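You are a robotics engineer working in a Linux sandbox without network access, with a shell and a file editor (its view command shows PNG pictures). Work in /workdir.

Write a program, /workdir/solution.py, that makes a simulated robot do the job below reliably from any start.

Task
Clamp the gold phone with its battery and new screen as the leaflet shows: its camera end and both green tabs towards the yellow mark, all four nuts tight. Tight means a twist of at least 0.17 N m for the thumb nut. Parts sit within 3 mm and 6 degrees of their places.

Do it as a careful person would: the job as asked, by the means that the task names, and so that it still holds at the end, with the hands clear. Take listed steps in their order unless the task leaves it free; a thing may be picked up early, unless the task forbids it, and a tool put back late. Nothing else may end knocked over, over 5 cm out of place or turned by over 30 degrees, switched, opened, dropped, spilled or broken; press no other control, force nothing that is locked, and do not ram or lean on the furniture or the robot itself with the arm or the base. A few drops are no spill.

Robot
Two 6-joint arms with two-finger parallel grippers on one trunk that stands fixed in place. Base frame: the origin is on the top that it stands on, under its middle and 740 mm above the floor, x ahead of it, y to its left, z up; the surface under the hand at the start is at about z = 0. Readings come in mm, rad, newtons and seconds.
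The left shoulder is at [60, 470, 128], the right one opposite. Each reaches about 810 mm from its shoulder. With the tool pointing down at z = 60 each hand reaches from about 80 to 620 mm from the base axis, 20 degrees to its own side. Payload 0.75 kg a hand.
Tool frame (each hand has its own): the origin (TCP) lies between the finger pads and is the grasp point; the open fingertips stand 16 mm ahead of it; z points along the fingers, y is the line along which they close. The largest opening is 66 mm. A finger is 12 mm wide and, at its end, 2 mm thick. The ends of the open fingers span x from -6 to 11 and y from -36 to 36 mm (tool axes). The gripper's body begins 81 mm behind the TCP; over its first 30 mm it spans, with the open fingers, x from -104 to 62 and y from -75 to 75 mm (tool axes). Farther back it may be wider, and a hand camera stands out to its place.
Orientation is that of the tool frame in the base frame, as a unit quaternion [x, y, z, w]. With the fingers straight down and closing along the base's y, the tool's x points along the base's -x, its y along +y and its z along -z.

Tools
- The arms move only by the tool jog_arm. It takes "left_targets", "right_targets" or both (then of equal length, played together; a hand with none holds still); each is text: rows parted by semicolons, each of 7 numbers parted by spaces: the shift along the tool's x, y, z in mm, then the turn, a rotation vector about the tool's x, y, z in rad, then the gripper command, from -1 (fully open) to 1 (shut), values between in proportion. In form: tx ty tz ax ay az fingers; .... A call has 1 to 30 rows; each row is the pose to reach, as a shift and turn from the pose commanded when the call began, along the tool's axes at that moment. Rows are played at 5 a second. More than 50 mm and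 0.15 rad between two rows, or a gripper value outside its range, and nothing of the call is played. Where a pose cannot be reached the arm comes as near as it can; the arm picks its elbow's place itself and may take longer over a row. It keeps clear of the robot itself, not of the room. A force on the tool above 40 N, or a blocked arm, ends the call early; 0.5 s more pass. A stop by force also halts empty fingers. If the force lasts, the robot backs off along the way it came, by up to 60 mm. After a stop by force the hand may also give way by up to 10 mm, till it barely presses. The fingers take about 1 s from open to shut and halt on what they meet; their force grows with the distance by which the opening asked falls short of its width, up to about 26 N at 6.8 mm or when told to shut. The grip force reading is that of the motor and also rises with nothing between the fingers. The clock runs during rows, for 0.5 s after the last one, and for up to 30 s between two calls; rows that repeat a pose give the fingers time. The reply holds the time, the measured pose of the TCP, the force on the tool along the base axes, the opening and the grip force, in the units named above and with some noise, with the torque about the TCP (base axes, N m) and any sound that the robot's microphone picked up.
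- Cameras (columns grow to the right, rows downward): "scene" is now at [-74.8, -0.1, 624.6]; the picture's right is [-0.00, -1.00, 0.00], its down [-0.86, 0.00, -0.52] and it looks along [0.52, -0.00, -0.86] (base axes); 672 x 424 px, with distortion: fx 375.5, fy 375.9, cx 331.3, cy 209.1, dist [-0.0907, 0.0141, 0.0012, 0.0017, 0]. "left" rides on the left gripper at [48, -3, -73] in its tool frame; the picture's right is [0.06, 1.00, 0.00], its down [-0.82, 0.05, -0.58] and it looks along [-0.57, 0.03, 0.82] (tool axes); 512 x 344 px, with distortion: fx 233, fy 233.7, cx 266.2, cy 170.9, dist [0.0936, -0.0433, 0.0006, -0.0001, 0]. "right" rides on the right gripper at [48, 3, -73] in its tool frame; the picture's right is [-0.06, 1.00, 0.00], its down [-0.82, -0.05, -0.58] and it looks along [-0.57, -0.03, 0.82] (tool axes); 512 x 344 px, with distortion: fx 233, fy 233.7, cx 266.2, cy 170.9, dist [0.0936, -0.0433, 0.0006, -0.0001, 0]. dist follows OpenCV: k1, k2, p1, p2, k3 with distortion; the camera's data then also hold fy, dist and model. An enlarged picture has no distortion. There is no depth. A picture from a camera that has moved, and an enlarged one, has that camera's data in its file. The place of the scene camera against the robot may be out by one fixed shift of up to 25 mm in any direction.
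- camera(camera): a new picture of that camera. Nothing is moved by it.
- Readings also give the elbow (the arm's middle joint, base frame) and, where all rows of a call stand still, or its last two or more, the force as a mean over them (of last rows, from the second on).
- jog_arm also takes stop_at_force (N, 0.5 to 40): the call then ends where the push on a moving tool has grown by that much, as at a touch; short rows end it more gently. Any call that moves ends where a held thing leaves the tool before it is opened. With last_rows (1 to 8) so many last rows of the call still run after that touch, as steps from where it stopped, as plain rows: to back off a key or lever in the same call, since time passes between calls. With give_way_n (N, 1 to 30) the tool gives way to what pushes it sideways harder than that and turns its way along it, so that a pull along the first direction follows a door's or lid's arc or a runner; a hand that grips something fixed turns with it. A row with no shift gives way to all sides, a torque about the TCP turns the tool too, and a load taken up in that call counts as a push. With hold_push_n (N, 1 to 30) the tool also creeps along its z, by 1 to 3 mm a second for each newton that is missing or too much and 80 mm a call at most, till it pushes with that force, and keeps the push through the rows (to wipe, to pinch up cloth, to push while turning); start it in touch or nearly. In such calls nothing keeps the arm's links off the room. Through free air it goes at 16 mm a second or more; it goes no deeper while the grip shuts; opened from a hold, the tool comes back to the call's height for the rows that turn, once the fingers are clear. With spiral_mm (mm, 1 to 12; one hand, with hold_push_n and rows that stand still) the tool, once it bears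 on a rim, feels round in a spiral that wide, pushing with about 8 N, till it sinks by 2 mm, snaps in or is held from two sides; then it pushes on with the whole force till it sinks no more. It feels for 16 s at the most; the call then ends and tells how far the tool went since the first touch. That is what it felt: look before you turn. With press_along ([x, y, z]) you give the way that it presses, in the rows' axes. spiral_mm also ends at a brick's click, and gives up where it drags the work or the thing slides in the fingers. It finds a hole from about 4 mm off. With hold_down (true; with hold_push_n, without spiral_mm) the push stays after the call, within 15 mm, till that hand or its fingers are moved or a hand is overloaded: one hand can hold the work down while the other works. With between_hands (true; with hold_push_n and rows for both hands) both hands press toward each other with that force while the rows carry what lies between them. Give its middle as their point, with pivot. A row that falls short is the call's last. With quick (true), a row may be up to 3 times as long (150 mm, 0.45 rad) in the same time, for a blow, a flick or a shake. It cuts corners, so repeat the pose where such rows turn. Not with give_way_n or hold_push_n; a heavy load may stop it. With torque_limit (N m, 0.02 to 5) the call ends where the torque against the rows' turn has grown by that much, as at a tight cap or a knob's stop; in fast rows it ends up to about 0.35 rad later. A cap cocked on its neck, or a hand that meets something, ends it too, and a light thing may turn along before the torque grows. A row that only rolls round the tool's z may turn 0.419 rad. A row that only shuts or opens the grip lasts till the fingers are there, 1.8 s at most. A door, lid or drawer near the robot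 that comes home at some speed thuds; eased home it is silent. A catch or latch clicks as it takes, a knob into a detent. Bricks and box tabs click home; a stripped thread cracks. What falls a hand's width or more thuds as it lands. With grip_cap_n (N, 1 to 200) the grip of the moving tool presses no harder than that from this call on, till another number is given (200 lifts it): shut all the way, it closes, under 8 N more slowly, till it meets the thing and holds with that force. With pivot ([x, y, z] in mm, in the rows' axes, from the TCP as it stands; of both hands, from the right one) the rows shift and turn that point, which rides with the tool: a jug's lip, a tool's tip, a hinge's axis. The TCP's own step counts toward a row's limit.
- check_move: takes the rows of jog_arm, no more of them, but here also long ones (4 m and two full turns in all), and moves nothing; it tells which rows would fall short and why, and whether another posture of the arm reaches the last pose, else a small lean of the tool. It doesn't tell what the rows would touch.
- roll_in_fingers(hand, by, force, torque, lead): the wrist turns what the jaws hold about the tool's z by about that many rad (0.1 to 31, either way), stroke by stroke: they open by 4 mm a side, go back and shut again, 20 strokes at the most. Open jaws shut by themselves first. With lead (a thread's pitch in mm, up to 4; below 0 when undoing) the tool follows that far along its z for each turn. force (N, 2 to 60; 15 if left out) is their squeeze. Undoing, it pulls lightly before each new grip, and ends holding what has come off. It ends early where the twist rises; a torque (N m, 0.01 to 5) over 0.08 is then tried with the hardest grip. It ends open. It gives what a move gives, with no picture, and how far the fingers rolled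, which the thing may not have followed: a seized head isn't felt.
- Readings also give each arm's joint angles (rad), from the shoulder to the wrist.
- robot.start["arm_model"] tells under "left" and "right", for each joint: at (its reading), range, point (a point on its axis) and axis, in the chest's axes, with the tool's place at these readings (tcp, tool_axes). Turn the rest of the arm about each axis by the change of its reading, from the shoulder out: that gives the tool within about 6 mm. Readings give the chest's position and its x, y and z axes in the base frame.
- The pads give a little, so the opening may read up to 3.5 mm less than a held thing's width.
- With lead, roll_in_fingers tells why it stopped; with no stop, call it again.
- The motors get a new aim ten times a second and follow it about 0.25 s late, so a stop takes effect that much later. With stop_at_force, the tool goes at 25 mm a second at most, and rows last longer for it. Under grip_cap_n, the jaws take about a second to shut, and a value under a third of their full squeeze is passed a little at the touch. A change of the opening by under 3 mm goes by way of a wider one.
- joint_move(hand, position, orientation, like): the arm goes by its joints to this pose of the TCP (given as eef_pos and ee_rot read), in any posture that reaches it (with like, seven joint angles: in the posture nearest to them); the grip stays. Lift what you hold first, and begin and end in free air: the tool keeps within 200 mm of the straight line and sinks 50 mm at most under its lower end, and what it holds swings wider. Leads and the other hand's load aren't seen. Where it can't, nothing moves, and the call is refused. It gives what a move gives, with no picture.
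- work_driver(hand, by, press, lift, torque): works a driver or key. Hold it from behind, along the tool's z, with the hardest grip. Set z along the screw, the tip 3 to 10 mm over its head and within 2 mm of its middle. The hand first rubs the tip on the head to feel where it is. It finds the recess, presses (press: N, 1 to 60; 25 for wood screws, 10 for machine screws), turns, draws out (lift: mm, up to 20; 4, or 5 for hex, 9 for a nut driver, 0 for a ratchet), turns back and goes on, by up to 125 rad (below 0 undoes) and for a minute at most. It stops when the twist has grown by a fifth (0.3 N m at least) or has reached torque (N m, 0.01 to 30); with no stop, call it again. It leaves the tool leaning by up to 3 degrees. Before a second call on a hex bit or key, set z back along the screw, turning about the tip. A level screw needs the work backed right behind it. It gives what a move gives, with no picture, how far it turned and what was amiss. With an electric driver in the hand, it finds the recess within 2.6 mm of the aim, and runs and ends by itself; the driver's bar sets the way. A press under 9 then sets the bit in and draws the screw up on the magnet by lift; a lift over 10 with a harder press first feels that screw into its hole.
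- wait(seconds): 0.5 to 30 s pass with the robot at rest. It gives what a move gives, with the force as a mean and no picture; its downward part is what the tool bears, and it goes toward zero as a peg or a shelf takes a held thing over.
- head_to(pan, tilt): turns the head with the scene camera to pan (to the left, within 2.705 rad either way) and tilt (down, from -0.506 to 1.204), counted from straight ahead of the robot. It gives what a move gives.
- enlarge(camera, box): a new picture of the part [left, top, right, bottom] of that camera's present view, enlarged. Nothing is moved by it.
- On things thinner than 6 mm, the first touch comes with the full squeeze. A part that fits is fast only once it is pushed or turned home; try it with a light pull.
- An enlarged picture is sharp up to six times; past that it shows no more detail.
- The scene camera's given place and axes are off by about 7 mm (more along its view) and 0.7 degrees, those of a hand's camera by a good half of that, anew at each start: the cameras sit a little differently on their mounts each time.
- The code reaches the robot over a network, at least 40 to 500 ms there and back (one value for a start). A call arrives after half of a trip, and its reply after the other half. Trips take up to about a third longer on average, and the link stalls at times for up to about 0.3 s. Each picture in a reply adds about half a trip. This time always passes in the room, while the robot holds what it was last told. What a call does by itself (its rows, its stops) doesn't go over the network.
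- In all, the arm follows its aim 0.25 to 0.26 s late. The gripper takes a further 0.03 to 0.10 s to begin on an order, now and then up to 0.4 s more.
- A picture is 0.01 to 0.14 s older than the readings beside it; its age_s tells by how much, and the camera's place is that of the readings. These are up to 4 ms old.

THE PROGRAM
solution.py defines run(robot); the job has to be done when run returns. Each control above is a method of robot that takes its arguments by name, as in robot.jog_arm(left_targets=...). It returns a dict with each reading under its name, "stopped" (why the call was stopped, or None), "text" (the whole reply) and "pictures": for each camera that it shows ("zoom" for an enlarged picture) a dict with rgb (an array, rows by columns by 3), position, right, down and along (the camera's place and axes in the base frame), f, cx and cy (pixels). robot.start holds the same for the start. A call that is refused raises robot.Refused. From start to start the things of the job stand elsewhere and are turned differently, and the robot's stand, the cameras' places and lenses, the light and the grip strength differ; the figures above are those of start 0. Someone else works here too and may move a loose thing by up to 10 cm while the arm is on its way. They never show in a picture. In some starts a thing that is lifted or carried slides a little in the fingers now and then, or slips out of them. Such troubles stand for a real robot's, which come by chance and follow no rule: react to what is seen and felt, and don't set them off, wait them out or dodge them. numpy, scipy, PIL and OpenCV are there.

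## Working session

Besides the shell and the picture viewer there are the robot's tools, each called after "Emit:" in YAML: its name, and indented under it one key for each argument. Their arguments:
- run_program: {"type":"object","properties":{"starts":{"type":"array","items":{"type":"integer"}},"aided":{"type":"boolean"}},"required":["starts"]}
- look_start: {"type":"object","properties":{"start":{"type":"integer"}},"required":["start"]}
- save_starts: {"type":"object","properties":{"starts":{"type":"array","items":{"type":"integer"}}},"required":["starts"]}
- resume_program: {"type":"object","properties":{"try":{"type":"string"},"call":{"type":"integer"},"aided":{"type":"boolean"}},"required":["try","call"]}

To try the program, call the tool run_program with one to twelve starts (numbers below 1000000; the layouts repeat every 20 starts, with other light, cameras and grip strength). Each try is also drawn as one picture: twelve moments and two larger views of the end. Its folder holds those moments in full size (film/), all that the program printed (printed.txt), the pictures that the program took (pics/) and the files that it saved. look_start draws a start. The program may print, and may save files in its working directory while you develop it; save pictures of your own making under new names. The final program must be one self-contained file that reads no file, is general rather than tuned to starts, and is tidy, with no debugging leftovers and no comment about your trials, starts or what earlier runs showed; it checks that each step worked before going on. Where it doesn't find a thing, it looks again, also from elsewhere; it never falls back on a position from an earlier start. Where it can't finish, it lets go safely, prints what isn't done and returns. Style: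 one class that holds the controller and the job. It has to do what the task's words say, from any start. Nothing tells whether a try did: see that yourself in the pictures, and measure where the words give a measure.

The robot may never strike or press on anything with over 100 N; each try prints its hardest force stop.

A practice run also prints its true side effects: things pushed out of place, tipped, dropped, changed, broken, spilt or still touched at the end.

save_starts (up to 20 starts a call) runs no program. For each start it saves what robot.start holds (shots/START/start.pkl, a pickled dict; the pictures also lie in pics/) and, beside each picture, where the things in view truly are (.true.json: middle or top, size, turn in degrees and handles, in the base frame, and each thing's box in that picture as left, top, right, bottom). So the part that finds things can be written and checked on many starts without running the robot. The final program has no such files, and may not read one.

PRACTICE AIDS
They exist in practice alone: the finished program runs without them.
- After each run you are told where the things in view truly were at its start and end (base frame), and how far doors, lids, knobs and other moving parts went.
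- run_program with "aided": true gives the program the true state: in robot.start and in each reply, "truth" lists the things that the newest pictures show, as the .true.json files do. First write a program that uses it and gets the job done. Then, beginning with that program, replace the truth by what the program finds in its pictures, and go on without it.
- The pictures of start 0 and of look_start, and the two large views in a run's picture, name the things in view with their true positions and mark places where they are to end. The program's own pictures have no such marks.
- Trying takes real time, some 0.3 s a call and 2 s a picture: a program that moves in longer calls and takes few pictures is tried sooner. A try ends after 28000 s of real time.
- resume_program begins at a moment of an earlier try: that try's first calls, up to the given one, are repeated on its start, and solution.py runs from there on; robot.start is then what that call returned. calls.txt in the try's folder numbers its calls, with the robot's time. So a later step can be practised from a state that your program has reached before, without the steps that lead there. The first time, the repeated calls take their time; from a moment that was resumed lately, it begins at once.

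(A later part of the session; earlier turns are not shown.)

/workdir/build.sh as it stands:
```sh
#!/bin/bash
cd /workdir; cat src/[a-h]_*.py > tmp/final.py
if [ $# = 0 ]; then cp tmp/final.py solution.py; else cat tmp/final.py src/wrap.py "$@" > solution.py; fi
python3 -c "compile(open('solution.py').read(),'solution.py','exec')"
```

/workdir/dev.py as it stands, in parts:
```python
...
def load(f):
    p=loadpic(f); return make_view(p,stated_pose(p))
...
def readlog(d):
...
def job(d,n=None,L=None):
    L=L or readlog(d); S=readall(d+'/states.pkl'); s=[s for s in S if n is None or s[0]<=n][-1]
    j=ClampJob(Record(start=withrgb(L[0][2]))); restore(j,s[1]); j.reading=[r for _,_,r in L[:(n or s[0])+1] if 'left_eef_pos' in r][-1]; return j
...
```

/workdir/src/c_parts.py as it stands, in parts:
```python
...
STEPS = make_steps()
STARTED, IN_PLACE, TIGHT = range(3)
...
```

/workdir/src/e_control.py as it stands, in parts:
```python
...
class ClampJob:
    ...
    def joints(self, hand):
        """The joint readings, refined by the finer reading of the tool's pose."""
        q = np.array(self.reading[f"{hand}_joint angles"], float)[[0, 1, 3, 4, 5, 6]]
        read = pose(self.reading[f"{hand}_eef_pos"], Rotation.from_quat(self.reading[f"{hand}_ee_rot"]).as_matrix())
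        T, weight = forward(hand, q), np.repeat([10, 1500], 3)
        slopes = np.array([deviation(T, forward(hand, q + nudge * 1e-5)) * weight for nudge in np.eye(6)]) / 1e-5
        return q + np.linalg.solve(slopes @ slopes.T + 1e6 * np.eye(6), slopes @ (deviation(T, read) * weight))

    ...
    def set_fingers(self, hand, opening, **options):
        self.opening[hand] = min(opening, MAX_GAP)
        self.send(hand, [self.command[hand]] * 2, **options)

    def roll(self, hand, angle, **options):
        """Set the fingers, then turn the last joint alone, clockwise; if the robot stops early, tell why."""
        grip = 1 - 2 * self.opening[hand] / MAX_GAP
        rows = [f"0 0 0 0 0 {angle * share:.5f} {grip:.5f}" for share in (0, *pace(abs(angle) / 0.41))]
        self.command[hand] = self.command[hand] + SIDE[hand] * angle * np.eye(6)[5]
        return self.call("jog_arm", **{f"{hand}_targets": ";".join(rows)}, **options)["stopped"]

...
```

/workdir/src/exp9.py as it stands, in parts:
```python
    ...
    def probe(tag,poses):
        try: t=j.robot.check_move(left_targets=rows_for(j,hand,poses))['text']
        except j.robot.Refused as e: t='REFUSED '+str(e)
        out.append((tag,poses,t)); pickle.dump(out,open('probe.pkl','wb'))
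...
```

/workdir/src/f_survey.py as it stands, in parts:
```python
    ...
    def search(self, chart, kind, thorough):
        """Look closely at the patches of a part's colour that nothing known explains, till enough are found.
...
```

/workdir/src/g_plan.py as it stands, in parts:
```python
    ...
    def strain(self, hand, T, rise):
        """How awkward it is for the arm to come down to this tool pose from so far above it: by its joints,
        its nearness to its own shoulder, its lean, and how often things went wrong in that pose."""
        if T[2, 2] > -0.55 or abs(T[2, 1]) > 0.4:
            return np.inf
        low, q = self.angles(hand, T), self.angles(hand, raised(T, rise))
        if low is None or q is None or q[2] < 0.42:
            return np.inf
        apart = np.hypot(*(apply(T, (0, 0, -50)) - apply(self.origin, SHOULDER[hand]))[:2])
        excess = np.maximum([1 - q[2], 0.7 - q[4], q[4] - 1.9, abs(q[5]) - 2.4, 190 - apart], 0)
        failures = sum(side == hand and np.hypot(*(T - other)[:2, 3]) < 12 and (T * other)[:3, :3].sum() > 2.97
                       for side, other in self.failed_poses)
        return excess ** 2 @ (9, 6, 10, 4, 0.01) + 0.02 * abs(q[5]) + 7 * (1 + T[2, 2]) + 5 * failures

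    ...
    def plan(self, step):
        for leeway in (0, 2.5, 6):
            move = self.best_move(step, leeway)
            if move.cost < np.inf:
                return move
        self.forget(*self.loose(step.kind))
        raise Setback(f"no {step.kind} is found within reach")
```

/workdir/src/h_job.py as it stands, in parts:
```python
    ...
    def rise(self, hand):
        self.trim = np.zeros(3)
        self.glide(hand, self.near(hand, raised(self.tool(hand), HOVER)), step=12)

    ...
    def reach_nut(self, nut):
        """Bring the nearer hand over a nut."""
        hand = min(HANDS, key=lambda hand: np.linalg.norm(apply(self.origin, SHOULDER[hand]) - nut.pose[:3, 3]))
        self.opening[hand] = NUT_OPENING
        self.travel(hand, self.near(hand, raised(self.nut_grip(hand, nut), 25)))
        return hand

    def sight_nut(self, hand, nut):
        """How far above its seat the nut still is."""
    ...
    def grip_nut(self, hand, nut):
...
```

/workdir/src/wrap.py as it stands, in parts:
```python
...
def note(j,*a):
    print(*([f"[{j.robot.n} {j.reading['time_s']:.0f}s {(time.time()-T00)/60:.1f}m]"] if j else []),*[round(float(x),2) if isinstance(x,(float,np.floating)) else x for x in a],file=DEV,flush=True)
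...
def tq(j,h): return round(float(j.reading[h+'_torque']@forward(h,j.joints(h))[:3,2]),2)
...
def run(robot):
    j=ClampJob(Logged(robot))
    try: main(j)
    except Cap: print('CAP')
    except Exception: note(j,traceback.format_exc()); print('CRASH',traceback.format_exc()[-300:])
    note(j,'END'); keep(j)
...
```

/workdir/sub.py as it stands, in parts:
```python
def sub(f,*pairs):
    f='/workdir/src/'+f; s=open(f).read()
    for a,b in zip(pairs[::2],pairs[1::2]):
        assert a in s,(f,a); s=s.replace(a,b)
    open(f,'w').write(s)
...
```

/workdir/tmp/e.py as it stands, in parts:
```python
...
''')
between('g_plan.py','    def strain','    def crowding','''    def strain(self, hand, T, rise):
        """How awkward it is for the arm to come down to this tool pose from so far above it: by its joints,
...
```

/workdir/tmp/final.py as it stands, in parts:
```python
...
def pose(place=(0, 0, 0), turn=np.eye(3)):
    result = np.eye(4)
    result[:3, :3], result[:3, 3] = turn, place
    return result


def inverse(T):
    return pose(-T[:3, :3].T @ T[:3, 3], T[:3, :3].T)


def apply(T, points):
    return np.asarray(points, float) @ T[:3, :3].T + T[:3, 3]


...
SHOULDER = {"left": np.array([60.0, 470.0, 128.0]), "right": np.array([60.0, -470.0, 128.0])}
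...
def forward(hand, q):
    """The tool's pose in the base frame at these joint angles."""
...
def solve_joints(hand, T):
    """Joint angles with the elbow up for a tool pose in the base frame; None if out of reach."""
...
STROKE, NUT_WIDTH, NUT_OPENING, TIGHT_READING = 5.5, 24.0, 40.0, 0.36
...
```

```bash
cd /workdir && cat src/wrap.py dev.py sum.sh tmp/ins.py src/exp7.py src/exp8.py sub.py
```

```text
# ======== dev wrapper
import pickle, time, traceback, base64, zlib
np.set_printoptions(precision=2, suppress=True, linewidth=250)
T00=time.time(); import os
DEV=open('dev.txt','w')
class Logged:
    def __init__(s, robot):
        s.r=robot; s.start=robot.start; s.Refused=robot.Refused; s.f=open('log.pkl','wb'); s.n=0; s.put(('start',{},robot.start))
    def put(s,e):
        r={k:v for k,v in e[2].items() if k!='pictures'}; r['pictures']={k:{a:b for a,b in p.items() if a!='rgb'} for k,p in e[2].get('pictures',{}).items()}
        pickle.dump((e[0],e[1],r),s.f); s.f.flush()
    def __getattr__(s,name):
        def f(**k):
            try: r=getattr(s.r,name)(**k)
            except s.Refused as e:
                s.n+=1; s.put((name,k,{'refused':str(e)})); note(None,'REFUSED',name,e); raise
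            s.n+=1; s.put((name,k,r))
            if r.get('stopped'): note(None,'STOPPED',s.n,r['stopped'])
            return r
        return f
def note(j,*a):
    print(*([f"[{j.robot.n} {j.reading['time_s']:.0f}s {(time.time()-T00)/60:.1f}m]"] if j else []),*[round(float(x),2) if isinstance(x,(float,np.floating)) else x for x in a],file=DEV,flush=True)
def dv(a,b,axes=np.eye(3)): d=deviation(a,b,axes); return np.r_[d[:3],np.degrees(d[3:])].round(1)
def after(name,fn,before=lambda *a,**k:None):
    old=getattr(ClampJob,name)
    def new(j,*a,**k):
        b=before(j,*a,**k)
        try: r=old(j,*a,**k)
        except Setback as e:
            if not getattr(e,'told',0): e.told=1; note(j,'SETBACK in',name,e)
            raise
        fn(j,b,r,*a,**k); return r
    setattr(ClampJob,name,new)
def dump(j):
    d={k:v for k,v in vars(j).items() if k not in('robot','reading','scene','parts','hold','furniture','board','ruled_out')}
    d['parts']=[dict(vars(p),shape=None,step=[s is p.step for s in STEPS].index(True) if p.step else None) for p in j.parts]
    d['hold']=j.hold and dict(vars(j.hold),part=[p is j.hold.part for p in j.parts].index(True))
    d['scene']={k:v for k,v in vars(j.scene).items() if k in('camera','size','centre','focal','distortion')}; d['furniture']=j.furniture[:1]; d['board']=j.board
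    return d
def restore(j,d):
    d=dict(d); d['parts']=[Record(**dict(p,shape=KINDS[p['kind']],step=None if p['step'] is None else STEPS[p['step']])) for p in d['parts']]
    d['hold']=d['hold'] and Record(**dict(d['hold'],part=d['parts'][d['hold']['part']])); d['scene']=Record(**d['scene'])
    d['furniture']=d['furniture']+[body(s,d['origin']) for s in TRUNK]; vars(j).update(d)
STATES=open('states.pkl','wb'); FITS=open('fits.pkl','wb')
def keep(j,*a): j.scene and pickle.dump((j.robot.n,dump(j)),STATES); STATES.flush()
def lean(T): return round(float(np.degrees(np.arccos(-T[2,2]))))
def fitnote(j,T0,fit,hand,part,doubt,slack,axes=np.eye(3),**k):
    note(j,'  sight',part.kind,'score',fit.score,'n',round(fit.count),dv(T0,fit.pose,axes)); sc=hand=='scene'; pickle.dump((j.robot.n,part.kind,T0,fit.pose,j.scene.camera if sc else j.tool(hand)@j.mount[hand],pose((0,0,-900)) if sc else j.tool(hand),9 if sc else j.reading[hand+'_finger_gap'],bool(j.hold),fit.score),FITS); FITS.flush()
after('plan',lambda j,b,m,step:note(j,'PLAN',[s is step for s in STEPS].index(True),step.kind,m.hand,'cost',m.cost,'at',apply(inverse(j.origin),m.part.pose[:3,3]).round(),'tilt',180-lean(m.part.pose),'lean',lean(m.part.pose@m.take.spin@m.grip.pose),lean(m.grip.pose),'seat' if m.goal is None else apply(inverse(j.origin),m.goal[:3,3]).round()),keep)
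after('sight',fitnote,lambda j,h,p,*a,**k:p.pose)
after('sight_clamp',lambda j,b,r,h:note(j,'  clamp',dv(np.eye(4),j.clamp)))
after('settle',lambda j,b,r,h,T,*a:note(j,'  settle',r,j.robot.n-b,'miss',j.miss(h,T),'trim',j.trim),lambda j,*a:j.robot.n)
after('feed',lambda j,b,r,*a:note(j,'  sink',bool(r)))
after('standing_off',lambda j,b,r,h,seat:note(j,'  off',r[0],r[1],'F',j.reading[h+'_wrist_force']))
after('sway_down',lambda j,b,r,h,T,*rad:note(j,'  wiggle' if len(rad)>1 else '  sway miss',j.miss(h,T)))
after('identify',lambda j,b,r,c,sh,*a:note(j,'  ident',c,[k for k in KINDS if KINDS[k] is sh][0],apply(inverse(j.origin),apply(r[0].pose,sh.middle)).round(),'up',r[0].pose[2,2],'merit',r[0].merit))
def tq(j,h): return round(float(j.reading[h+'_torque']@forward(h,j.joints(h))[:3,2]),2)
after('roll',lambda j,b,r,h,a,**k:a>0 and note(j,'STROKE' if a>1 else '  turn',h,abs(j.joints(h)[5]-b),'tq',tq(j,h),'gap',j.reading[h+'_finger_gap'],r or '',j.reading['text'][-90:] if 'sound' in j.reading['text'] else ''),lambda j,h,*a,**k:j.joints(h)[5])
after('sight_nut',lambda j,b,r,h,n:note(j,'  nut height',r))
after('tighten',lambda j,b,r,n:note(j,'TIGHT',n.stage),keep)
after('run_down',lambda j,b,r,n:note(j,'TIGHT run',n.stage),keep)
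class Cap(BaseException): pass
CAP=9999
def capped(j,*a):
    if j.reading['time_s']>CAP: raise Cap()
after('advance',lambda *a:None,capped)
after('set_fingers',lambda j,b,r,h,o,**k:note(j,'  fingers',o,'gap',j.reading[h+'_finger_gap'],'force',j.reading[h+'_gripper_force']))
after('survey',lambda j,b,r:note(j,'SURVEY',len(j.parts)))
after('calibrate',lambda j,b,r,h:note(j,'CAL',h,r,len(j.sightings),np.degrees(j.offsets[h]),dv(CAMERA_MOUNT[h],j.mount[h]),inverse(j.origin)[:3,3]))
for _n in ('pick','seat','set_down','insert','advance','let_go'): after(_n,lambda *a,**k:None)
def run(robot):
    j=ClampJob(Logged(robot))
    try: main(j)
    except Cap: print('CAP')
    except Exception: note(j,traceback.format_exc()); print('CRASH',traceback.format_exc()[-300:])
    note(j,'END'); keep(j)
def main(j): j.run()
import sys, json, glob, pickle
from PIL import Image
import os,time
os.system('cat /workdir/src/[a-h]_*.py > /workdir/tmp/final.py')
exec(compile(open('/workdir/tmp/final.py').read(),'/workdir/tmp/final.py','exec'))
np.set_printoptions(precision=2,suppress=True,linewidth=200)
def loadpic(f):
    p=json.load(open(f[:-4]+'.json')); p['rgb']=np.array(Image.open(f).convert('RGB')); return p
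def load(f):
    p=loadpic(f); return make_view(p,stated_pose(p))
def draw(v,items,s=1,reach=2,crop=None):
    im=cv2.resize(v.rgb.clip(0,255).astype(np.uint8),None,fx=s,fy=s,interpolation=cv2.INTER_CUBIC)
    for shape,T in items:
        E=visible_edges(v,shape,T)
        if len(E)==0: continue
        tg,n,w=match_edges(v,E,T,reach); px=project(v,apply(T,E[:,:3])); r=((tg-px)*n).sum(1)
        for p,ri,wi in zip(px,r,w): cv2.circle(im,tuple(int(round(x)) for x in (p+.5)*s-.5),1 if s>1 else 0,(0,255,0) if abs(ri)<1 and wi>.3 else (255,0,0),-1)
    return im
def grid(ims,cols,out='tmp/a.png'):
    h=max(i.shape[0] for i in ims); w=max(i.shape[1] for i in ims); rows=(len(ims)+cols-1)//cols
    m=np.zeros((h*rows,w*cols,3),np.uint8)
    for k,i in enumerate(ims): m[k//cols*h:k//cols*h+i.shape[0],k%cols*w:k%cols*w+i.shape[1]]=i
    Image.fromarray(m).save(out)
def geofit(maker,G,data,keys,reaches=(5,4,3,2.5,2,2)):
    from scipy.spatial import cKDTree
    G=dict(G)
    for reach in reaches:
        A=np.eye(len(keys))*1.0; B=np.zeros(len(keys))
        for d in data:
            kw=d[3] if len(d)>3 else {}
            sh=maker(**G,**kw); shp=[maker(**dict(G,**{k:G[k]+1e-3}),**kw) for k in keys]
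            v=d[0]; T=d[1]=fit_shape([v],sh,d[1],(reach,reach),d[2]).pose
            E=visible_edges(v,sh,T); tg,n,w=match_edges(v,E,T,reach); px=project(v,apply(T,E[:,:3])); r=((tg-px)*n).sum(1); W=w/(1+(r/(.4*reach))**2)**2
            Jg=[]
            for s in shp:
                E2=visible_edges(v,s,T); dd,i=cKDTree(E2[:,:6]).query(E[:,:6])
                Jg.append(np.where(dd<.01,((project(v,apply(T,E2[i,:3]))-px)*n).sum(1)*1e3,0))
            Jg=np.array(Jg).T
            J=np.stack([((project(v,apply(displaced(T,u*1e-3),E[:,:3]))-px)*n).sum(1)*1e3 for u in np.eye(6)],1)
            Jg=Jg-J@np.linalg.solve((J.T*W)@J+np.diag(1/np.square(d[2])),(J.T*W)@Jg)
            A+=(Jg.T*W)@Jg; B+=(Jg.T*W)@r
        for k,dx in zip(keys,np.linalg.solve(A,B)): G[k]+=dx
    print({k:round(float(G[k]),2) for k in keys})
    return G

def readlog(d):
    L=[]; f=open(d+'/log.pkl','rb')
    while True:
        try: L.append(pickle.load(f))
        except EOFError: break
    fs=[x for x in sorted(glob.glob(d+'/pics/*.png'),key=lambda x:int(x.split('/')[-1].split('_')[0])) if not x.split('/')[-1].startswith('000_')]; k=0
    for n,a,r in L:
        for c,p in r.get('pictures',{}).items():
            if n=='start': p['file']=d+f'/pics/000_{c}.png'
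            elif k<len(fs): p['file']=fs[k]; k+=1
    return L
def withrgb(r):
    r=dict(r); r['pictures']={c:dict(p,rgb=np.array(Image.open(p['file']).convert('RGB'))) for c,p in r.get('pictures',{}).items()}; return r
class EndOfLog(BaseException): pass
class Replay:
    class Refused(Exception): pass
    def __init__(s,d): s.L=readlog(d); s.start=withrgb(s.L[0][2]); s.n=0
    def __getattr__(s,name):
        def f(**k):
            s.n+=1
            if s.n>=len(s.L) or s.L[s.n][0]!=name: raise EndOfLog(s.n,name)
            if 'refused' in s.L[s.n][2]: raise s.Refused(s.L[s.n][2]['refused'])
            return withrgb(s.L[s.n][2])
        return f
def readall(f):
    f=open(f,'rb'); L=[]
    while True:
        try: L.append(pickle.load(f))
        except EOFError: return L
def picture(L,n): return list(withrgb(L[n][2])['pictures'].values())[0]
def showfits(d,ns,cols=3,s=1,extra=[]):
    L=readlog(d); ims=[]
    for n,kind,T0,T,cam,tool,gap,held,score in readall(d+'/fits.pkl'):
        if n in ns:
            v=make_view(picture(L,n),cam,[body(fingers(round(gap)),tool)]); im=draw(v,[(KINDS[kind],T)]+extra,2); cv2.putText(im,f'{n} {score:.2f}',(4,24),0,.9,(255,255,0),2); ims.append(cv2.resize(im,None,fx=s/2,fy=s/2,interpolation=cv2.INTER_AREA))
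    grid(ims,cols)
def startkey(n): return tuple(pickle.load(open(f'shots/{n}/start.pkl','rb'))['right_eef_pos'])
def restore(j,d):
    d=dict(d); d['parts']=[Record(**dict(p,shape=KINDS[p['kind']],step=None if p['step'] is None else STEPS[p['step']])) for p in d['parts']]
    d['hold']=d['hold'] and Record(**dict(d['hold'],part=d['parts'][d['hold']['part']])); d['scene']=Record(**d['scene'])
    d['furniture']=d['furniture']+[body(s,d['origin']) for s in TRUNK]; vars(j).update(d)
def job(d,n=None,L=None):
    L=L or readlog(d); S=readall(d+'/states.pkl'); s=[s for s in S if n is None or s[0]<=n][-1]
    j=ClampJob(Record(start=withrgb(L[0][2]))); restore(j,s[1]); j.reading=[r for _,_,r in L[:(n or s[0])+1] if 'left_eef_pos' in r][-1]; return j
def deg(x): return (np.array(x)*[1,1,1,57.3,57.3,57.3]).round(2)
def closefits(d,ns,L=None,s=3,half=75):
    L=L or readlog(d); ims=[]
    for n,kind,T0,T,cam,tool,gap,held,score in readall(d+'/fits.pkl'):
        if n in ns:
            v=make_view(picture(L,n),cam,[body(fingers(round(gap)),tool)]); im=draw(v,[(KINDS[kind],T)],s)
            c=(project(v,apply(T,KINDS[kind].middle))*s).astype(int).clip(half*s,np.array(im.shape[1::-1])-half*s); im=im[c[1]-half*s:c[1]+half*s,c[0]-half*s:c[0]+half*s].copy()
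            cv2.putText(im,f'{d[-2:]} {n} {score:.2f}',(4,24),0,.7,(255,255,0),2); ims.append(im)
    return ims
#!/bin/bash
# sum.sh run start [from-call] [to-call]
python3 - "$@" <<'P'
import sys,re,glob
d=glob.glob(f'/workdir/runs/{int(sys.argv[1]):03d}_start{sys.argv[2]}')[0]
a=int(sys.argv[3]) if len(sys.argv)>3 else None; b=int(sys.argv[4]) if len(sys.argv)>4 else 1e9
n=0; line=''
for l in open(d+'/dev.txt'):
    m=re.match(r'\[(\d+) (\d+)s [^\]]*\] *(.*)',l); t=m.group(3) if m else l.strip(); n=int(m.group(1)) if m else n
    t=re.sub(r' +',' ',t).replace('[ ','[').replace(' ]',']').replace('; the commanded pose is now the measured one','')
    if a is not None:
        if a<=n<=b: print(n,t[:150])
        continue
    if t.startswith('PLAN'):
        p=re.match(r'PLAN (\d+) (\w+ )?(\w+) (l|r)\w+ cost (\S+) at .*?\] tilt (\d+) lean (\d+) \d+ (.*)',t)
        line+=f" |{n} {p[1]}{p[4]}"+(f" c{float(p[5]):.0f}" if float(p[5])>1 else '')+(f" t{p[6]}" if int(p[6])>5 and int(p[6])<175 else '')+(f" L{p[7]}" if int(p[7])>8 else '')+('' if p[8]=='seat' else ' stage')+':'
    elif t.startswith('sight'):
        s=float(re.search(r'score (\S+)',t).group(1))
        if s<0.55: line+=f' s{s:.2f}'
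    elif t.startswith('sink'): line+='v' if 'True' in t else 'X'
    elif t.startswith('sway'): line+='~'
    elif t.startswith('wiggle'): line+='w'
    elif t.startswith('STROKE'): line+='O' if 'stop' in t else 'o'
    elif t.startswith('turn'): last=re.search(r'tq (\S+)',t)[1]; line+='.'
    elif t.startswith('TIGHT run'): line+='' if t[-1]=='1' else '!'
    elif t.startswith('TIGHT'): line+=(last if 'last' in dir() else '')+('' if t[-1]=='2' else '!')+' '
    elif t.startswith('SETBACK'): line+=f' <{n} '+t[11:64]+'>'
    elif t.startswith('SURVEY'): line+=' S'+t[7:]
    elif t.startswith(('GAVE','END','Trace','REFUSED')): line+=f' {t[:60]}'+(f' {n} {m.group(2)}s' if t=='END' else '')
print(d[-9:].split('start')[1],line)
P
import re,sys,glob
d=glob.glob(f'/workdir/runs/{int(sys.argv[1]):03d}_start{sys.argv[2]}')[0]; a,b=int(sys.argv[3]),int(sys.argv[4]); out=''
for l in open(d+'/dev.txt'):
    m=re.match(r'\[(\d+) (\d+)s [^\]]*\] *(.*)',l)
    if not m or not a<=int(m[1])<=b: continue
    t=re.sub(r' +',' ',m[3]).replace('[ ','[').replace(' ]',']')
    t=re.sub(r'-?\d+\.\d\d+',lambda x:f'{float(x[0]):.1f}',t) if not t.startswith(('sight','PLAN')) else t
    if t.startswith('settle'): out+=f'\n{m[1]} '+t[7:].replace('True','T').replace('False','F').replace('miss ','m').replace('trim ','t')
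    elif t.startswith('sight'):
        v=re.search(r'score (\S+).*\[(.*)\]',t); w=v[2].split(); out+=f' s{v[1]}({w[0]},{w[2]},{w[4]})'
    elif t.startswith('off'): out+=' '+t.split(' F')[0]
    elif t.startswith('sway'): out+='\n    '+t
    elif t.startswith(('PLAN','clamp','SETBACK')): out+=f'\n{m[1]} '+t
print(out)
CAP=2100
CAP=2600
def main(j):
    j.run(); note(j,'END job')
    if int(os.getcwd().split('start')[-1]) in (5,6,9):
        for nut in [p for p in j.parts if p.step and p.step.lead_in and p.stage==TIGHT]:
            hand=j.reach_nut(nut); j.sight_nut(hand,nut); j.grip_nut(hand,nut); out=[]; q0=j.joints(hand)[5]
            for k in range(14):
                j.roll(hand,-0.06); out.append(f"{abs(j.joints(hand)[5]-q0):.2f}:{tq(j,hand)}")
            note(j,'LOOSEN',' '.join(out)); j.set_fingers(hand,NUT_OPENING); j.rise(hand)
def sub(f,*pairs):
    f='/workdir/src/'+f; s=open(f).read()
    for a,b in zip(pairs[::2],pairs[1::2]):
        assert a in s,(f,a); s=s.replace(a,b)
    open(f,'w').write(s)
def between(f,a,b,new):
    f='/workdir/src/'+f; s=open(f).read(); i=s.index(a); k=s.index(b,i) if b else len(s); open(f,'w').write(s[:i]+new+s[k:])
```

```bash
cd /workdir && cat > tmp/chk.py <<'E'
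from dev import *
for d,n in (('runs/021_start17',166),('runs/021_start18',170)):
    j=job(d,n); t=time.time()
    try:
        m=j.plan(STEPS[4]); print(d,m.hand,round(m.cost,2),apply(inverse(j.origin),m.part.pose[:3,3]),None if m.goal is None else apply(inverse(j.origin),m.goal[:3,3]),m.leeway,round(time.time()-t,1))
        T=inverse(j.origin)@m.part.pose@m.take.spin@m.grip.pose; print(T, np.hypot(*(T[:2,3]-SHOULDER[m.hand][:2])), solve_joints(m.hand,T))
    except Setback as e: print(d,e)
E
python3 -m tmp.chk 2>&1 | tail -20; ./sum.sh 21 17 | cut -c1-1500
```

```text
runs/021_start17 left 1.47 [228.75 412.48  16.79] None 0 0.2
[[ -0.     1.     0.   228.68]
 [  1.     0.     0.   411.92]
 [  0.     0.    -1.    31.79]
 [  0.     0.     0.     1.  ]] 178.40051033082156 [ 0.34 -0.35  2.64 -0.01  0.84 -1.23]
runs/021_start18 left 4.28 [219.87 412.24  17.2 ] None 0 0.8
[[ -0.01   1.     0.   219.85]
 [  1.     0.01   0.   411.68]
 [  0.     0.    -1.    32.2 ]
 [  0.     0.     0.     1.  ]] 170.15244190393364 [ 0.36 -0.38  2.67 -0.01  0.86 -1.2 ]
17  S20 |59 0r:X~v |84 1r:~v |107 2l:~v |130 3r c5 L29 stage: |145 3l:~v |166 4l: <184 pick the fingers do not meet the silicone mat as they> S20 |188 4l: <205 pick the fingers do not meet the silicone mat as they> S20 |209 4l: <226 pick the fingers do not meet the silicone mat as they> S20 |230 4l: <247 pick the fingers do not meet the silicone mat as they> S20 |251 4l: <268 pick the fingers do not meet the silicone mat as they> S20 |272 4l: <289 pick the fingers do not meet the silicone mat as they> S20 |293 4l: <310 pick the fingers do not meet the silicone mat as they> S20 |314 4l: <332 pick the fingers do not meet the silicone mat as they> S20 |336 4l: <354 pick the fingers do not meet the silicone mat as they> S20 |358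 4l: <375 pick the fingers do not meet the silicone mat as they> S20 |379 4l: <397 pick the fingers do not meet the silicone mat as they> S20 |401 4l: <418 pick the fingers do not meet the silicone mat as they> S20 |422 4l: <440 pick the fingers do not meet the silicone mat as they> S20 |444 4l: <462 pick the fingers do not meet the silicone mat as they> S20 |466 4l: <483 pick the fingers do not meet the silicone mat as they> S20 |487 4l: <504 pick the fingers do not meet the silicone mat as they> END job END 506 1379s
```

```bash
cd /workdir && ./sum.sh 21 17 166 190; ./sum.sh 21 18 170 192; grep -n "short\|itself\|near" runs/021_start17/calls.txt | head -5; python3 - <<'E'
from dev import *
L=readlog('runs/021_start17')
for n in range(167,184):
    name,a,r=L[n]
    if 'text' in r and name=='jog_arm': print(n,r['left_eef_pos'],r['text'][:260].replace('\n',' | '))
E
```

```text
166 sight corner stop score 0.84 n 112 [0.9 -0.3 1. -0.4 0.2 0.1]
166 PLAN 4 silicone mat left cost 0.77 at [229. 412. 17.] tilt 0 lean 0 0 seat
169 sight silicone mat score 0.94 n 85 [-2.2 1. -0.2 -0.1 0.6 0.1]
176 settle False 6 miss [-0.85 0.85 23.05] trim [6. -1.57 -6.]
177 fingers 0 gap 0.0 force 25.5
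178 fingers 66.0 gap 66.0 force 0.1
180 fingers 0 gap 0.3 force 0.0
181 fingers 66.0 gap 65.7 force 0.1
183 fingers 0 gap 0.7 force 0.0
184 fingers 66.0 gap 66.0 force 0.0
184 SETBACK in pick the fingers do not meet the silicone mat as they should
188 SURVEY 20
188 PLAN 4 silicone mat left cost 0.77 at [229. 412. 17.] tilt 0 lean 0 0 seat
190 sight silicone mat score 0.93 n 84 [-2.6 0.2 -0.1 -0.2 0.5 -0.2]
17 
170 sight corner stop score 0.85 n 112 [-0.2 -0.4 1.2 -0.5 -0.3 -0.3]
170 SETBACK in plan no silicone mat is found within reach
175 SURVEY 20
175 SETBACK in plan no silicone mat is found within reach
178 SURVEY 20
178 SETBACK in plan no silicone mat is found within reach
181 SURVEY 20
181 SETBACK in plan no silicone mat is found within reach
184 SURVEY 20
184 SETBACK in plan no silicone mat is found within reach
187 SURVEY 20
187 SETBACK in plan no silicone mat is found within reach
190 SURVEY 20
190 SETBACK in plan no silicone mat is found within reach
18 
167 [228.5, 409.8, 133.5] time_s: 371.6 | left_eef_pos: [228.5, 409.8, 133.5] | left_ee_rot: [0.725, -0.689, 0.008, -0.001] | left_wrist_force: [3.3, -2.0, 1.3] | left_torque: [-0.05, 0.08, -0.06] | left_finger_gap: 66.0 | left_gripper_force: 0.1 | left_joint angles: [0.337, -0.576, 0.0, 2.414, 0.00
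168 [227.8, 410.8, 75.7] time_s: 373.6 | left_eef_pos: [227.8, 410.8, 75.7] | left_ee_rot: [0.728, -0.685, 0.01, -0.001] | left_wrist_force: [-1.6, 0.7, -0.3] | left_torque: [0.05, -0.04, 0.04] | left_finger_gap: 66.0 | left_gripper_force: 0.0 | left_joint angles: [0.333, -0.489, 0.0, 2.566, 0.007,
170 [226.1, 411.6, 48.9] time_s: 376.4 | left_eef_pos: [226.1, 411.6, 48.9] | left_ee_rot: [0.727, -0.686, 0.008, 0.002] | left_wrist_force: [0.6, -1.7, 3.4] | left_torque: [0.06, 0.06, 0.03] | left_finger_gap: 66.0 | left_gripper_force: 0.0 | left_joint angles: [0.326, -0.422, 0.0, 2.625, 0.012, 0
171 [225.4, 411.7, 48.5] time_s: 378.4 | left_eef_pos: [225.4, 411.7, 48.5] | left_ee_rot: [0.727, -0.686, 0.008, 0.002] | left_wrist_force: [0.8, 0.3, 2.3] | left_torque: [0.06, 0.06, -0.07] | left_finger_gap: 66.0 | left_gripper_force: 0.0 | left_joint angles: [0.326, -0.424, 0.0, 2.628, 0.012, 0
172 [219.4, 413.6, 54.0] time_s: 380.0 | left_eef_pos: [219.4, 413.6, 54.0] | left_ee_rot: [0.727, -0.686, 0.0, 0.006] | left_wrist_force: [-0.7, 1.8, 1.0] | left_torque: [0.03, 0.05, -0.09] | left_finger_gap: 66.0 | left_gripper_force: 0.0 | left_joint angles: [0.326, -0.45, 0.0, 2.625, 0.014, 0.9
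173 [225.5, 410.9, 54.3] time_s: 383.6 | left_eef_pos: [225.5, 410.9, 54.3] | left_ee_rot: [0.728, -0.685, 0.014, 0.002] | left_wrist_force: [0.3, 1.4, 1.2] | left_torque: [-0.04, 0.06, -0.04] | left_finger_gap: 66.0 | left_gripper_force: 0.1 | left_joint angles: [0.326, -0.447, 0.0, 2.621, 0.019, 
174 [223.3, 411.6, 53.6] time_s: 387.3 | left_eef_pos: [223.3, 411.6, 53.6] | left_ee_rot: [0.728, -0.685, 0.011, 0.004] | left_wrist_force: [-1.7, -0.8, 0.2] | left_torque: [0.04, 0.0, 0.05] | left_finger_gap: 66.0 | left_gripper_force: 0.0 | left_joint angles: [0.325, -0.449, 0.0, 2.625, 0.021, 0
175 [225.4, 411.2, 53.7] time_s: 391.0 | left_eef_pos: [225.4, 411.2, 53.7] | left_ee_rot: [0.729, -0.684, 0.012, 0.003] | left_wrist_force: [0.2, -1.7, 0.4] | left_torque: [0.06, 0.05, 0.05] | left_finger_gap: 66.0 | left_gripper_force: 0.0 | left_joint angles: [0.325, -0.443, 0.0, 2.621, 0.019, 0
176 [224.9, 412.4, 53.5] time_s: 394.4 | left_eef_pos: [224.9, 412.4, 53.5] | left_ee_rot: [0.73, -0.684, 0.01, 0.002] | left_wrist_force: [-0.9, 0.1, -1.5] | left_torque: [-0.08, -0.05, -0.03] | left_finger_gap: 66.0 | left_gripper_force: 0.1 | left_joint angles: [0.321, -0.445, 0.0, 2.623, 0.016,
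177 [225.1, 412.5, 53.5] time_s: 399.6 | left_eef_pos: [225.1, 412.5, 53.5] | left_ee_rot: [0.732, -0.681, 0.01, 0.001] | left_wrist_force: [2.0, 0.4, -0.6] | left_mean force: [0.24, 0.5, -0.57] | left_torque: [-0.01, 0.07, -0.04] | left_finger_gap: 0.0 | left_gripper_force: 25.5 | left_joint angles:
178 [225.1, 412.5, 53.5] time_s: 401.7 | left_eef_pos: [225.1, 412.5, 53.5] | left_ee_rot: [0.73, -0.684, 0.01, 0.001] | left_wrist_force: [1.0, 1.2, -1.2] | left_mean force: [0.51, 0.53, -0.32] | left_torque: [-0.02, 0.01, -0.02] | left_finger_gap: 66.0 | left_gripper_force: 0.1 | left_joint angles:
179 [222.6, 413.2, 56.0] time_s: 404.7 | left_eef_pos: [222.6, 413.2, 56.0] | left_ee_rot: [0.73, -0.684, 0.007, 0.003] | left_wrist_force: [0.5, 0.5, 2.2] | left_torque: [-0.02, 0.05, 0.02] | left_finger_gap: 66.0 | left_gripper_force: 0.1 | left_joint angles: [0.323, -0.456, 0.0, 2.621, 0.014, 0.
180 [221.5, 413.1, 53.9] time_s: 409.8 | left_eef_pos: [221.5, 413.1, 53.9] | left_ee_rot: [0.73, -0.683, 0.005, 0.004] | left_wrist_force: [4.1, -0.7, -1.2] | left_mean force: [2.22, -0.48, 0.42] | left_torque: [-0.05, -0.05, -0.01] | left_finger_gap: 0.3 | left_gripper_force: 0.0 | left_joint angle
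181 [221.4, 413.1, 53.8] time_s: 411.8 | left_eef_pos: [221.4, 413.1, 53.8] | left_ee_rot: [0.729, -0.685, 0.004, 0.004] | left_wrist_force: [1.3, -0.4, 0.5] | left_mean force: [1.33, -0.39, 0.05] | left_torque: [-0.07, -0.03, -0.02] | left_finger_gap: 65.7 | left_gripper_force: 0.1 | left_joint angl
182 [214.8, 415.5, 68.2] time_s: 414.5 | left_eef_pos: [214.8, 415.5, 68.2] | left_ee_rot: [0.728, -0.685, -0.007, 0.01] | left_wrist_force: [0.3, -0.7, 2.6] | left_torque: [-0.02, 0.05, 0.03] | left_finger_gap: 65.7 | left_gripper_force: 0.1 | left_joint angles: [0.323, -0.494, 0.0, 2.599, 0.014, 
183 [213.3, 416.7, 66.5] time_s: 419.9 | left_eef_pos: [213.3, 416.7, 66.5] | left_ee_rot: [0.728, -0.685, -0.011, 0.01] | left_wrist_force: [-0.2, 0.0, -0.1] | left_mean force: [1.57, -0.43, 1.0] | left_torque: [-0.02, -0.01, -0.04] | left_finger_gap: 0.7 | left_gripper_force: 0.0 | left_joint angle
```

```bash
cd /workdir && cat src/exp10.py; cat runs/023_start*/dev.txt | cut -c1-260 | tail -40
```

```text
START=int(os.getcwd().split('start')[-1])
FORCE={0:8,1:8,2:16,3:16,4:200,5:200,6:200,7:200}[START]; MODE='spiral' if START in (6,7) else 'wiggle'
KINDS['buffer ring'].force=FORCE
if START>=4: KINDS['thumb nut'].force=200
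RES=open('res.pkl','wb'); rng=np.random.default_rng(START)
def wiggle(j,hand,target):
    radii=[0.8]+[1.3]*6+[2.2]*7+[1.2,0.6,0]
    j.lead(hand,[j.angles(hand,j.near(hand,trimmed(target,j.trim+r*rot_z(k)[:,0]))) for k,r in enumerate(radii)])
def insert(j,hand,step,spin):
    seat=j.clamp@step.seat@spin; a0=rng.uniform(0,6.3)
    for k,r in enumerate((0,1.2,1.2,1.2,2,2,2,2.8,2.8)):
        aside=r*rot_z(a0+k*2.09)[:,0]; target=pose(aside)@seat@inverse(j.hold.pose); above=step.entry+2.5; first=step.entry-5
        h0=j.hold.pose; j.settle(hand,raised(target,above),0.7,1.0,2); m0=j.miss(hand,raised(target,above))
        j.glide(hand,raised(target,first),step=3); m1,t1=j.standing_off(hand,seat); h1=j.hold.pose; m2=t2=None
        if t1>first+3.2:
            if MODE=='wiggle': wiggle(j,hand,raised(target,first))
            else:
                g=1-2*j.opening[hand]/MAX_GAP; r_=j.call('jog_arm',**{hand+'_targets':f'0 0 0 0 0 0 {g};0 0 0 0 0 0 {g}'},hold_push_n=4,spiral_mm=3.5,press_along=(j.tool(hand)[:3,:3].T@-UP).tolist()); note(j,r_['text'][-250:]); j.stay(hand)
            m2,t2=j.standing_off(hand,seat)
        pickle.dump(dict(kind=step.kind,hand=hand,step=[s is step for s in STEPS].index(True),q=j.joints(hand),r=r,aside=aside,m0=m0,m1=m1,t1=t1-first,m2=m2,t2=None if t2 is None else t2-first,first=first,d1=dv(h0,h1),d2=dv(h1,j.hold.pose),gap=j.reading[hand+'_finger_gap'],tool=j.tool(hand),clamp=j.clamp),RES); RES.flush()
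        j.glide(hand,raised(pose((j.tool(hand)-target)[:3,3]*(1,1,0))@target,above+4),step=6,rest=False)
    raise Setback('done')
ClampJob.insert=insert
_strain=ClampJob.strain
def strain(j,hand,T,rise):
    c=_strain(j,hand,T,rise)
    return c if c==np.inf else c+8*max(1.0-j.angles(hand,raised(T,rise))[2],0)**2
ClampJob.strain=strain
def main(j):
    j.get_ready()
    for k in ((13,16,15,18) if START%2 else (14,19,12,17)):
        for _ in range(5):
            try: j.advance(STEPS[k])
            except Setback as e:
                try: j.let_go(); j.survey()
                except Setback: pass
                if str(e)=='done': break
        if j.reading['time_s']>850: break
[326 646s 19.1m]   off [-0.28 -0.32  5.07] 5.11 F [0.5, -0.6, 1.5]
[329 652s 19.2m]   settle False 2 miss [0.6  1.05 1.95] trim [ 0.36 -0.37 -1.08]
[331 654s 19.3m]   sight thumb nut score 0.81 n 45 [-0.  -0.   0.   0.1 -0.2 -0. ]
[331 654s 19.3m]   off [-0.31 -0.35  5.03] 5.07 F [-2.7, -1.6, -0.6]
[334 659s 19.5m]   settle False 2 miss [-0.27 -1.17 -3.24] trim [-0.02  2.14 -0.28]
[336 661s 19.6m]   sight thumb nut score 0.84 n 47 [-0.  -0.   0.   0.  -0.1 -0. ]
[336 661s 19.6m]   off [0.32 1.78 8.86] 8.96 F [3.1, 2.4, 7.6]
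STOPPED 337 stopped in row 2 (right hand): it sank and bears again, or is held from two sides; the commanded pose is now the measured one
[337 668s 19.9m] st position: [-0.0, 0.1, 127.9]
chest axes: [[1.0, 0.0, 0.0], [0.0, 1.0, 0.0], [0.0, 0.0, 1.0]]
head pan, tilt: [0.0, 0.949]
stopped in row 2 (right hand): it sank and bears again, or is held from two sides; the commanded pose is now the measured one
[339 669s 19.9m]   sight thumb nut score 0.83 n 46 [ 0.2 -0.   0.1  0.   2.3 -0. ]
[339 669s 19.9m]   off [-0.41 -0.39  4.92] 4.94 F [-3.1, -3.9, -3.8]
[342 675s 20.0m]   settle True 2 miss [0.61 0.32 1.23] trim [-0.79  0.92  2.66]
[344 676s 20.1m]   sight thumb nut score 0.87 n 49 [ 0.  -0.  -0.1  0.   0.1 -0. ]
[344 676s 20.1m]   off [-1.62 -0.16  9.19] 9.25 F [3.3, 4.6, 1.7]
[345 694s 20.8m] s allow a turn about the tool's z of: [3.142, -2.967]
the right tool went since the first touch: [-0.2, -0.2, -0.5]
chest position: [-0.0, 0.1, 127.9]
chest axes: [[1.0, 0.0, 0.0001], [0.0, 1.0, 0.0], [-0.0001, 0.0, 1.0]]
head pan, tilt: [0.0, 0.949]
[347 695s 20.8m]   sight thumb nut score 0.8 n 45 [ 0.4 -0.  -0.1 -0.1  3.4  0. ]
[347 695s 20.8m]   off [-0.25  0.08  4.9 ] 4.94 F [-1.9, -1.1, -3.7]
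[350 701s 21.0m]   settle False 2 miss [-1.94 -1.33  1.8 ] trim [1.45 1.23 0.91]
[352 703s 21.0m]   sight thumb nut score 0.83 n 47 [ 0.2 -0.  -0.4 -0.   0.2  0. ]
[352 703s 21.0m]   off [ 1.91 -1.22  9.07] 9.13 F [-1.5, -0.3, 0.3]
STOPPED 353 stopped in row 2 (right hand): it sank and bears again, or is held from two sides; the commanded pose is now the measured one
[353 720s 21.7m] st position: [-0.0, 0.1, 127.9]
chest axes: [[1.0, 0.0, 0.0], [0.0, 1.0, 0.0], [0.0, 0.0, 1.0]]
head pan, tilt: [0.0, 0.949]
stopped in row 2 (right hand): it sank and bears again, or is held from two sides; the commanded pose is now the measured one
[355 721s 21.8m]   sight thumb nut score 0.86 n 27 [ 0.1  0.1  0.   0.1  1.2 -0. ]
[355 721s 21.8m]   off [ 11.93  12.3  -24.82] -24.68 F [-1.2, 0.2, -0.3]
[356 724s 21.8m] SETBACK in seat done
[357 725s 21.8m]   fingers 0 gap 22.0 force 33.2
[359 728s 21.9m]   sight thumb nut score 0.83 n 46 [-0.1 -0.2 -0.2  0.1 -0.3 -0.1]
[362 732s 22.0m]   fingers 34 gap 33.9 force 0.1
[366 741s 22.2m] SURVEY 20
[366 741s 22.2m] END
```

```bash
cd /workdir && cat src/exp9.py; ls runs | tail -30 | tr '\n' ' '; cat runs/022_start*/dev.txt | cut -c1-400 | head -30
```

```text
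def rows_for(j,hand,poses):
    start=inverse(forward(hand,j.command[hand]))
    return ";".join(" ".join(f"{v:.5f}" for v in (*untwist(start@T),-1)) for T in poses)
def main(j):
    j.park_both(); START=int(os.getcwd().split('start')[-1]); hand='left'; out=[]
    def probe(tag,poses):
        try: t=j.robot.check_move(left_targets=rows_for(j,hand,poses))['text']
        except j.robot.Refused as e: t='REFUSED '+str(e)
        out.append((tag,poses,t)); pickle.dump(out,open('probe.pkl','wb'))
    if START==0:
        for head,z,lean,yaw in product((-20,),(25,70),(-30,-15,0,15,30),range(0,360,45)):
            H=rot_z(head*DEG); R=H@rot_y(lean*DEG)@pointing_down(yaw*DEG)
            probe(('sh',head,z,lean,yaw),[pose(SHOULDER[hand]*(1,1,0)+H@(r,0,z),R) for r in range(320,100,-8)])
    else:
        for head,z,lean,yaw in product((0,-40,50),(20,),(-30,0,30),range(0,360,45)):
            H=rot_z(head*DEG); R=H@rot_y(lean*DEG)@pointing_down(yaw*DEG)
            probe(('tr',head,z,lean,yaw),[pose(H@(r,0,z),R) for r in range(230,10,-8)])
020_start0 020_start1 020_start12 020_start14 020_start2 020_start3 020_start4 020_start8 021_start10 021_start11 021_start13 021_start15 021_start16 021_start17 021_start18 021_start19 021_start5 021_start6 021_start7 021_start9 022_start0 022_start1 023_start0 023_start1 023_start2 023_start3 023_start4 023_start5 023_start6 023_start7 [82 4s 1.0m] END
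[74 4s 0.9m] END
```

```bash
cd /workdir && python3 - <<'E'
import pickle,re,numpy as np
out=pickle.load(open('runs/022_start0/probe.pkl','rb'))
print(out[0][2][:700]); print(out[18][2][:700])
for tag,poses,t in out:
    if tag[2]==25:
        m=re.search(r'[Rr]ows? (\d+)',t); print(tag[3:],320-8*(int(m[1])-1) if m else None,end='; ')
E
```

```text
left hand would fall short: row 15, 16, 17, 18, 19, 20, 21, 22, 23, 24, 25, 26, 27, 28 (row 15: the arm would meet the robot's body; short by 4.0 mm and 0.0 rad; no clear posture reaches the last pose from here)
left hand would fall short: row 20, 21, 22, 23, 24, 25, 26, 27, 28 (row 20: the arm would meet the robot's body; short by 8.0 mm and 0.0 rad; no clear posture reaches the last pose from here)
(-30, 0) 208; (-30, 45) 200; (-30, 90) 224; (-30, 135) 232; (-30, 180) 264; (-30, 225) 232; (-30, 270) 224; (-30, 315) 208; (-15, 0) 184; (-15, 45) 176; (-15, 90) 200; (-15, 135) 184; (-15, 180) 320; (-15, 225) 176; (-15, 270) 200; (-15, 315) 184; (0, 0) 136; (0, 45) 160; (0, 90) 168; (0, 135) 168; (0, 180) 320; (0, 225) 160; (0, 270) 168; (0, 315) 168; (15, 0) 120; (15, 45) 144; (15, 90) 152; (15, 135) 152; (15, 180) 320; (15, 225) 144; (15, 270) 152; (15, 315) 152; (30, 0) 112; (30, 45) 136; (30, 90) 144; (30, 135) 144; (30, 180) 320; (30, 225) 128; (30, 270) 144; (30, 315) 144; 
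```

```bash
cd /workdir && python3 - <<'E'
from sub import *
sub('g_plan.py',"apart = np.hypot(*(apply(T, (0, 0, -50)) - apply(self.origin, SHOULDER[hand]))[:2])","apart = np.hypot(*(apply(forward(hand, low), (0, 0, -50)) - SHOULDER[hand])[:2])",
"190 - apart]","192 - apart]","(9, 6, 10, 4, 0.01)","(9, 6, 10, 4, 0.025)")
E
python3 -m tmp.chk 2>&1 | tail -20
```

```text
runs/021_start17 left 4.34 [228.75 412.48  16.79] [235.76 392.48  16.74] 0 1.2
[[ -0.     1.     0.   228.69]
 [  0.86   0.     0.5  405.57]
 [  0.5    0.    -0.86  30.13]
 [  0.     0.     0.     1.  ]] 180.57723182340544 [ 0.78 -0.06  2.5  -0.41  1.13 -0.53]
runs/021_start18 left 4.23 [219.87 412.24  17.2 ] [227.01 392.29  17.13] 0 1.4
[[ -0.01   1.    -0.   219.89]
 [  0.86   0.01   0.5  405.34]
 [  0.5    0.    -0.86  30.54]
 [  0.     0.     0.     1.  ]] 172.4737995984788 [ 0.8  -0.08  2.52 -0.4   1.13 -0.51]
```

```bash
cd /workdir && cat > src/exp8.py <<'E'
CAP=2500
def main(j):
    global STROKE
    j.run(); note(j,'END job')
    if j.reading['time_s']<2100:
        STROKE=0.0
        for nut in [p for p in j.parts if p.step and p.step.lead_in and p.stage==TIGHT][:2]:
            hand=j.reach_nut(nut); j.sight_nut(hand,nut); j.grip_nut(hand,nut); out=[]; q0=j.joints(hand)[5]
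            for k in range(12):
                j.roll(hand,-0.05); out.append(f"{abs(j.joints(hand)[5]-q0):.2f}:{tq(j,hand)}")
            note(j,'LOOSEN',' '.join(out)); j.set_fingers(hand,NUT_OPENING); j.rise(hand)
E
./build.sh src/exp8.py
```

```text
(no output)
```

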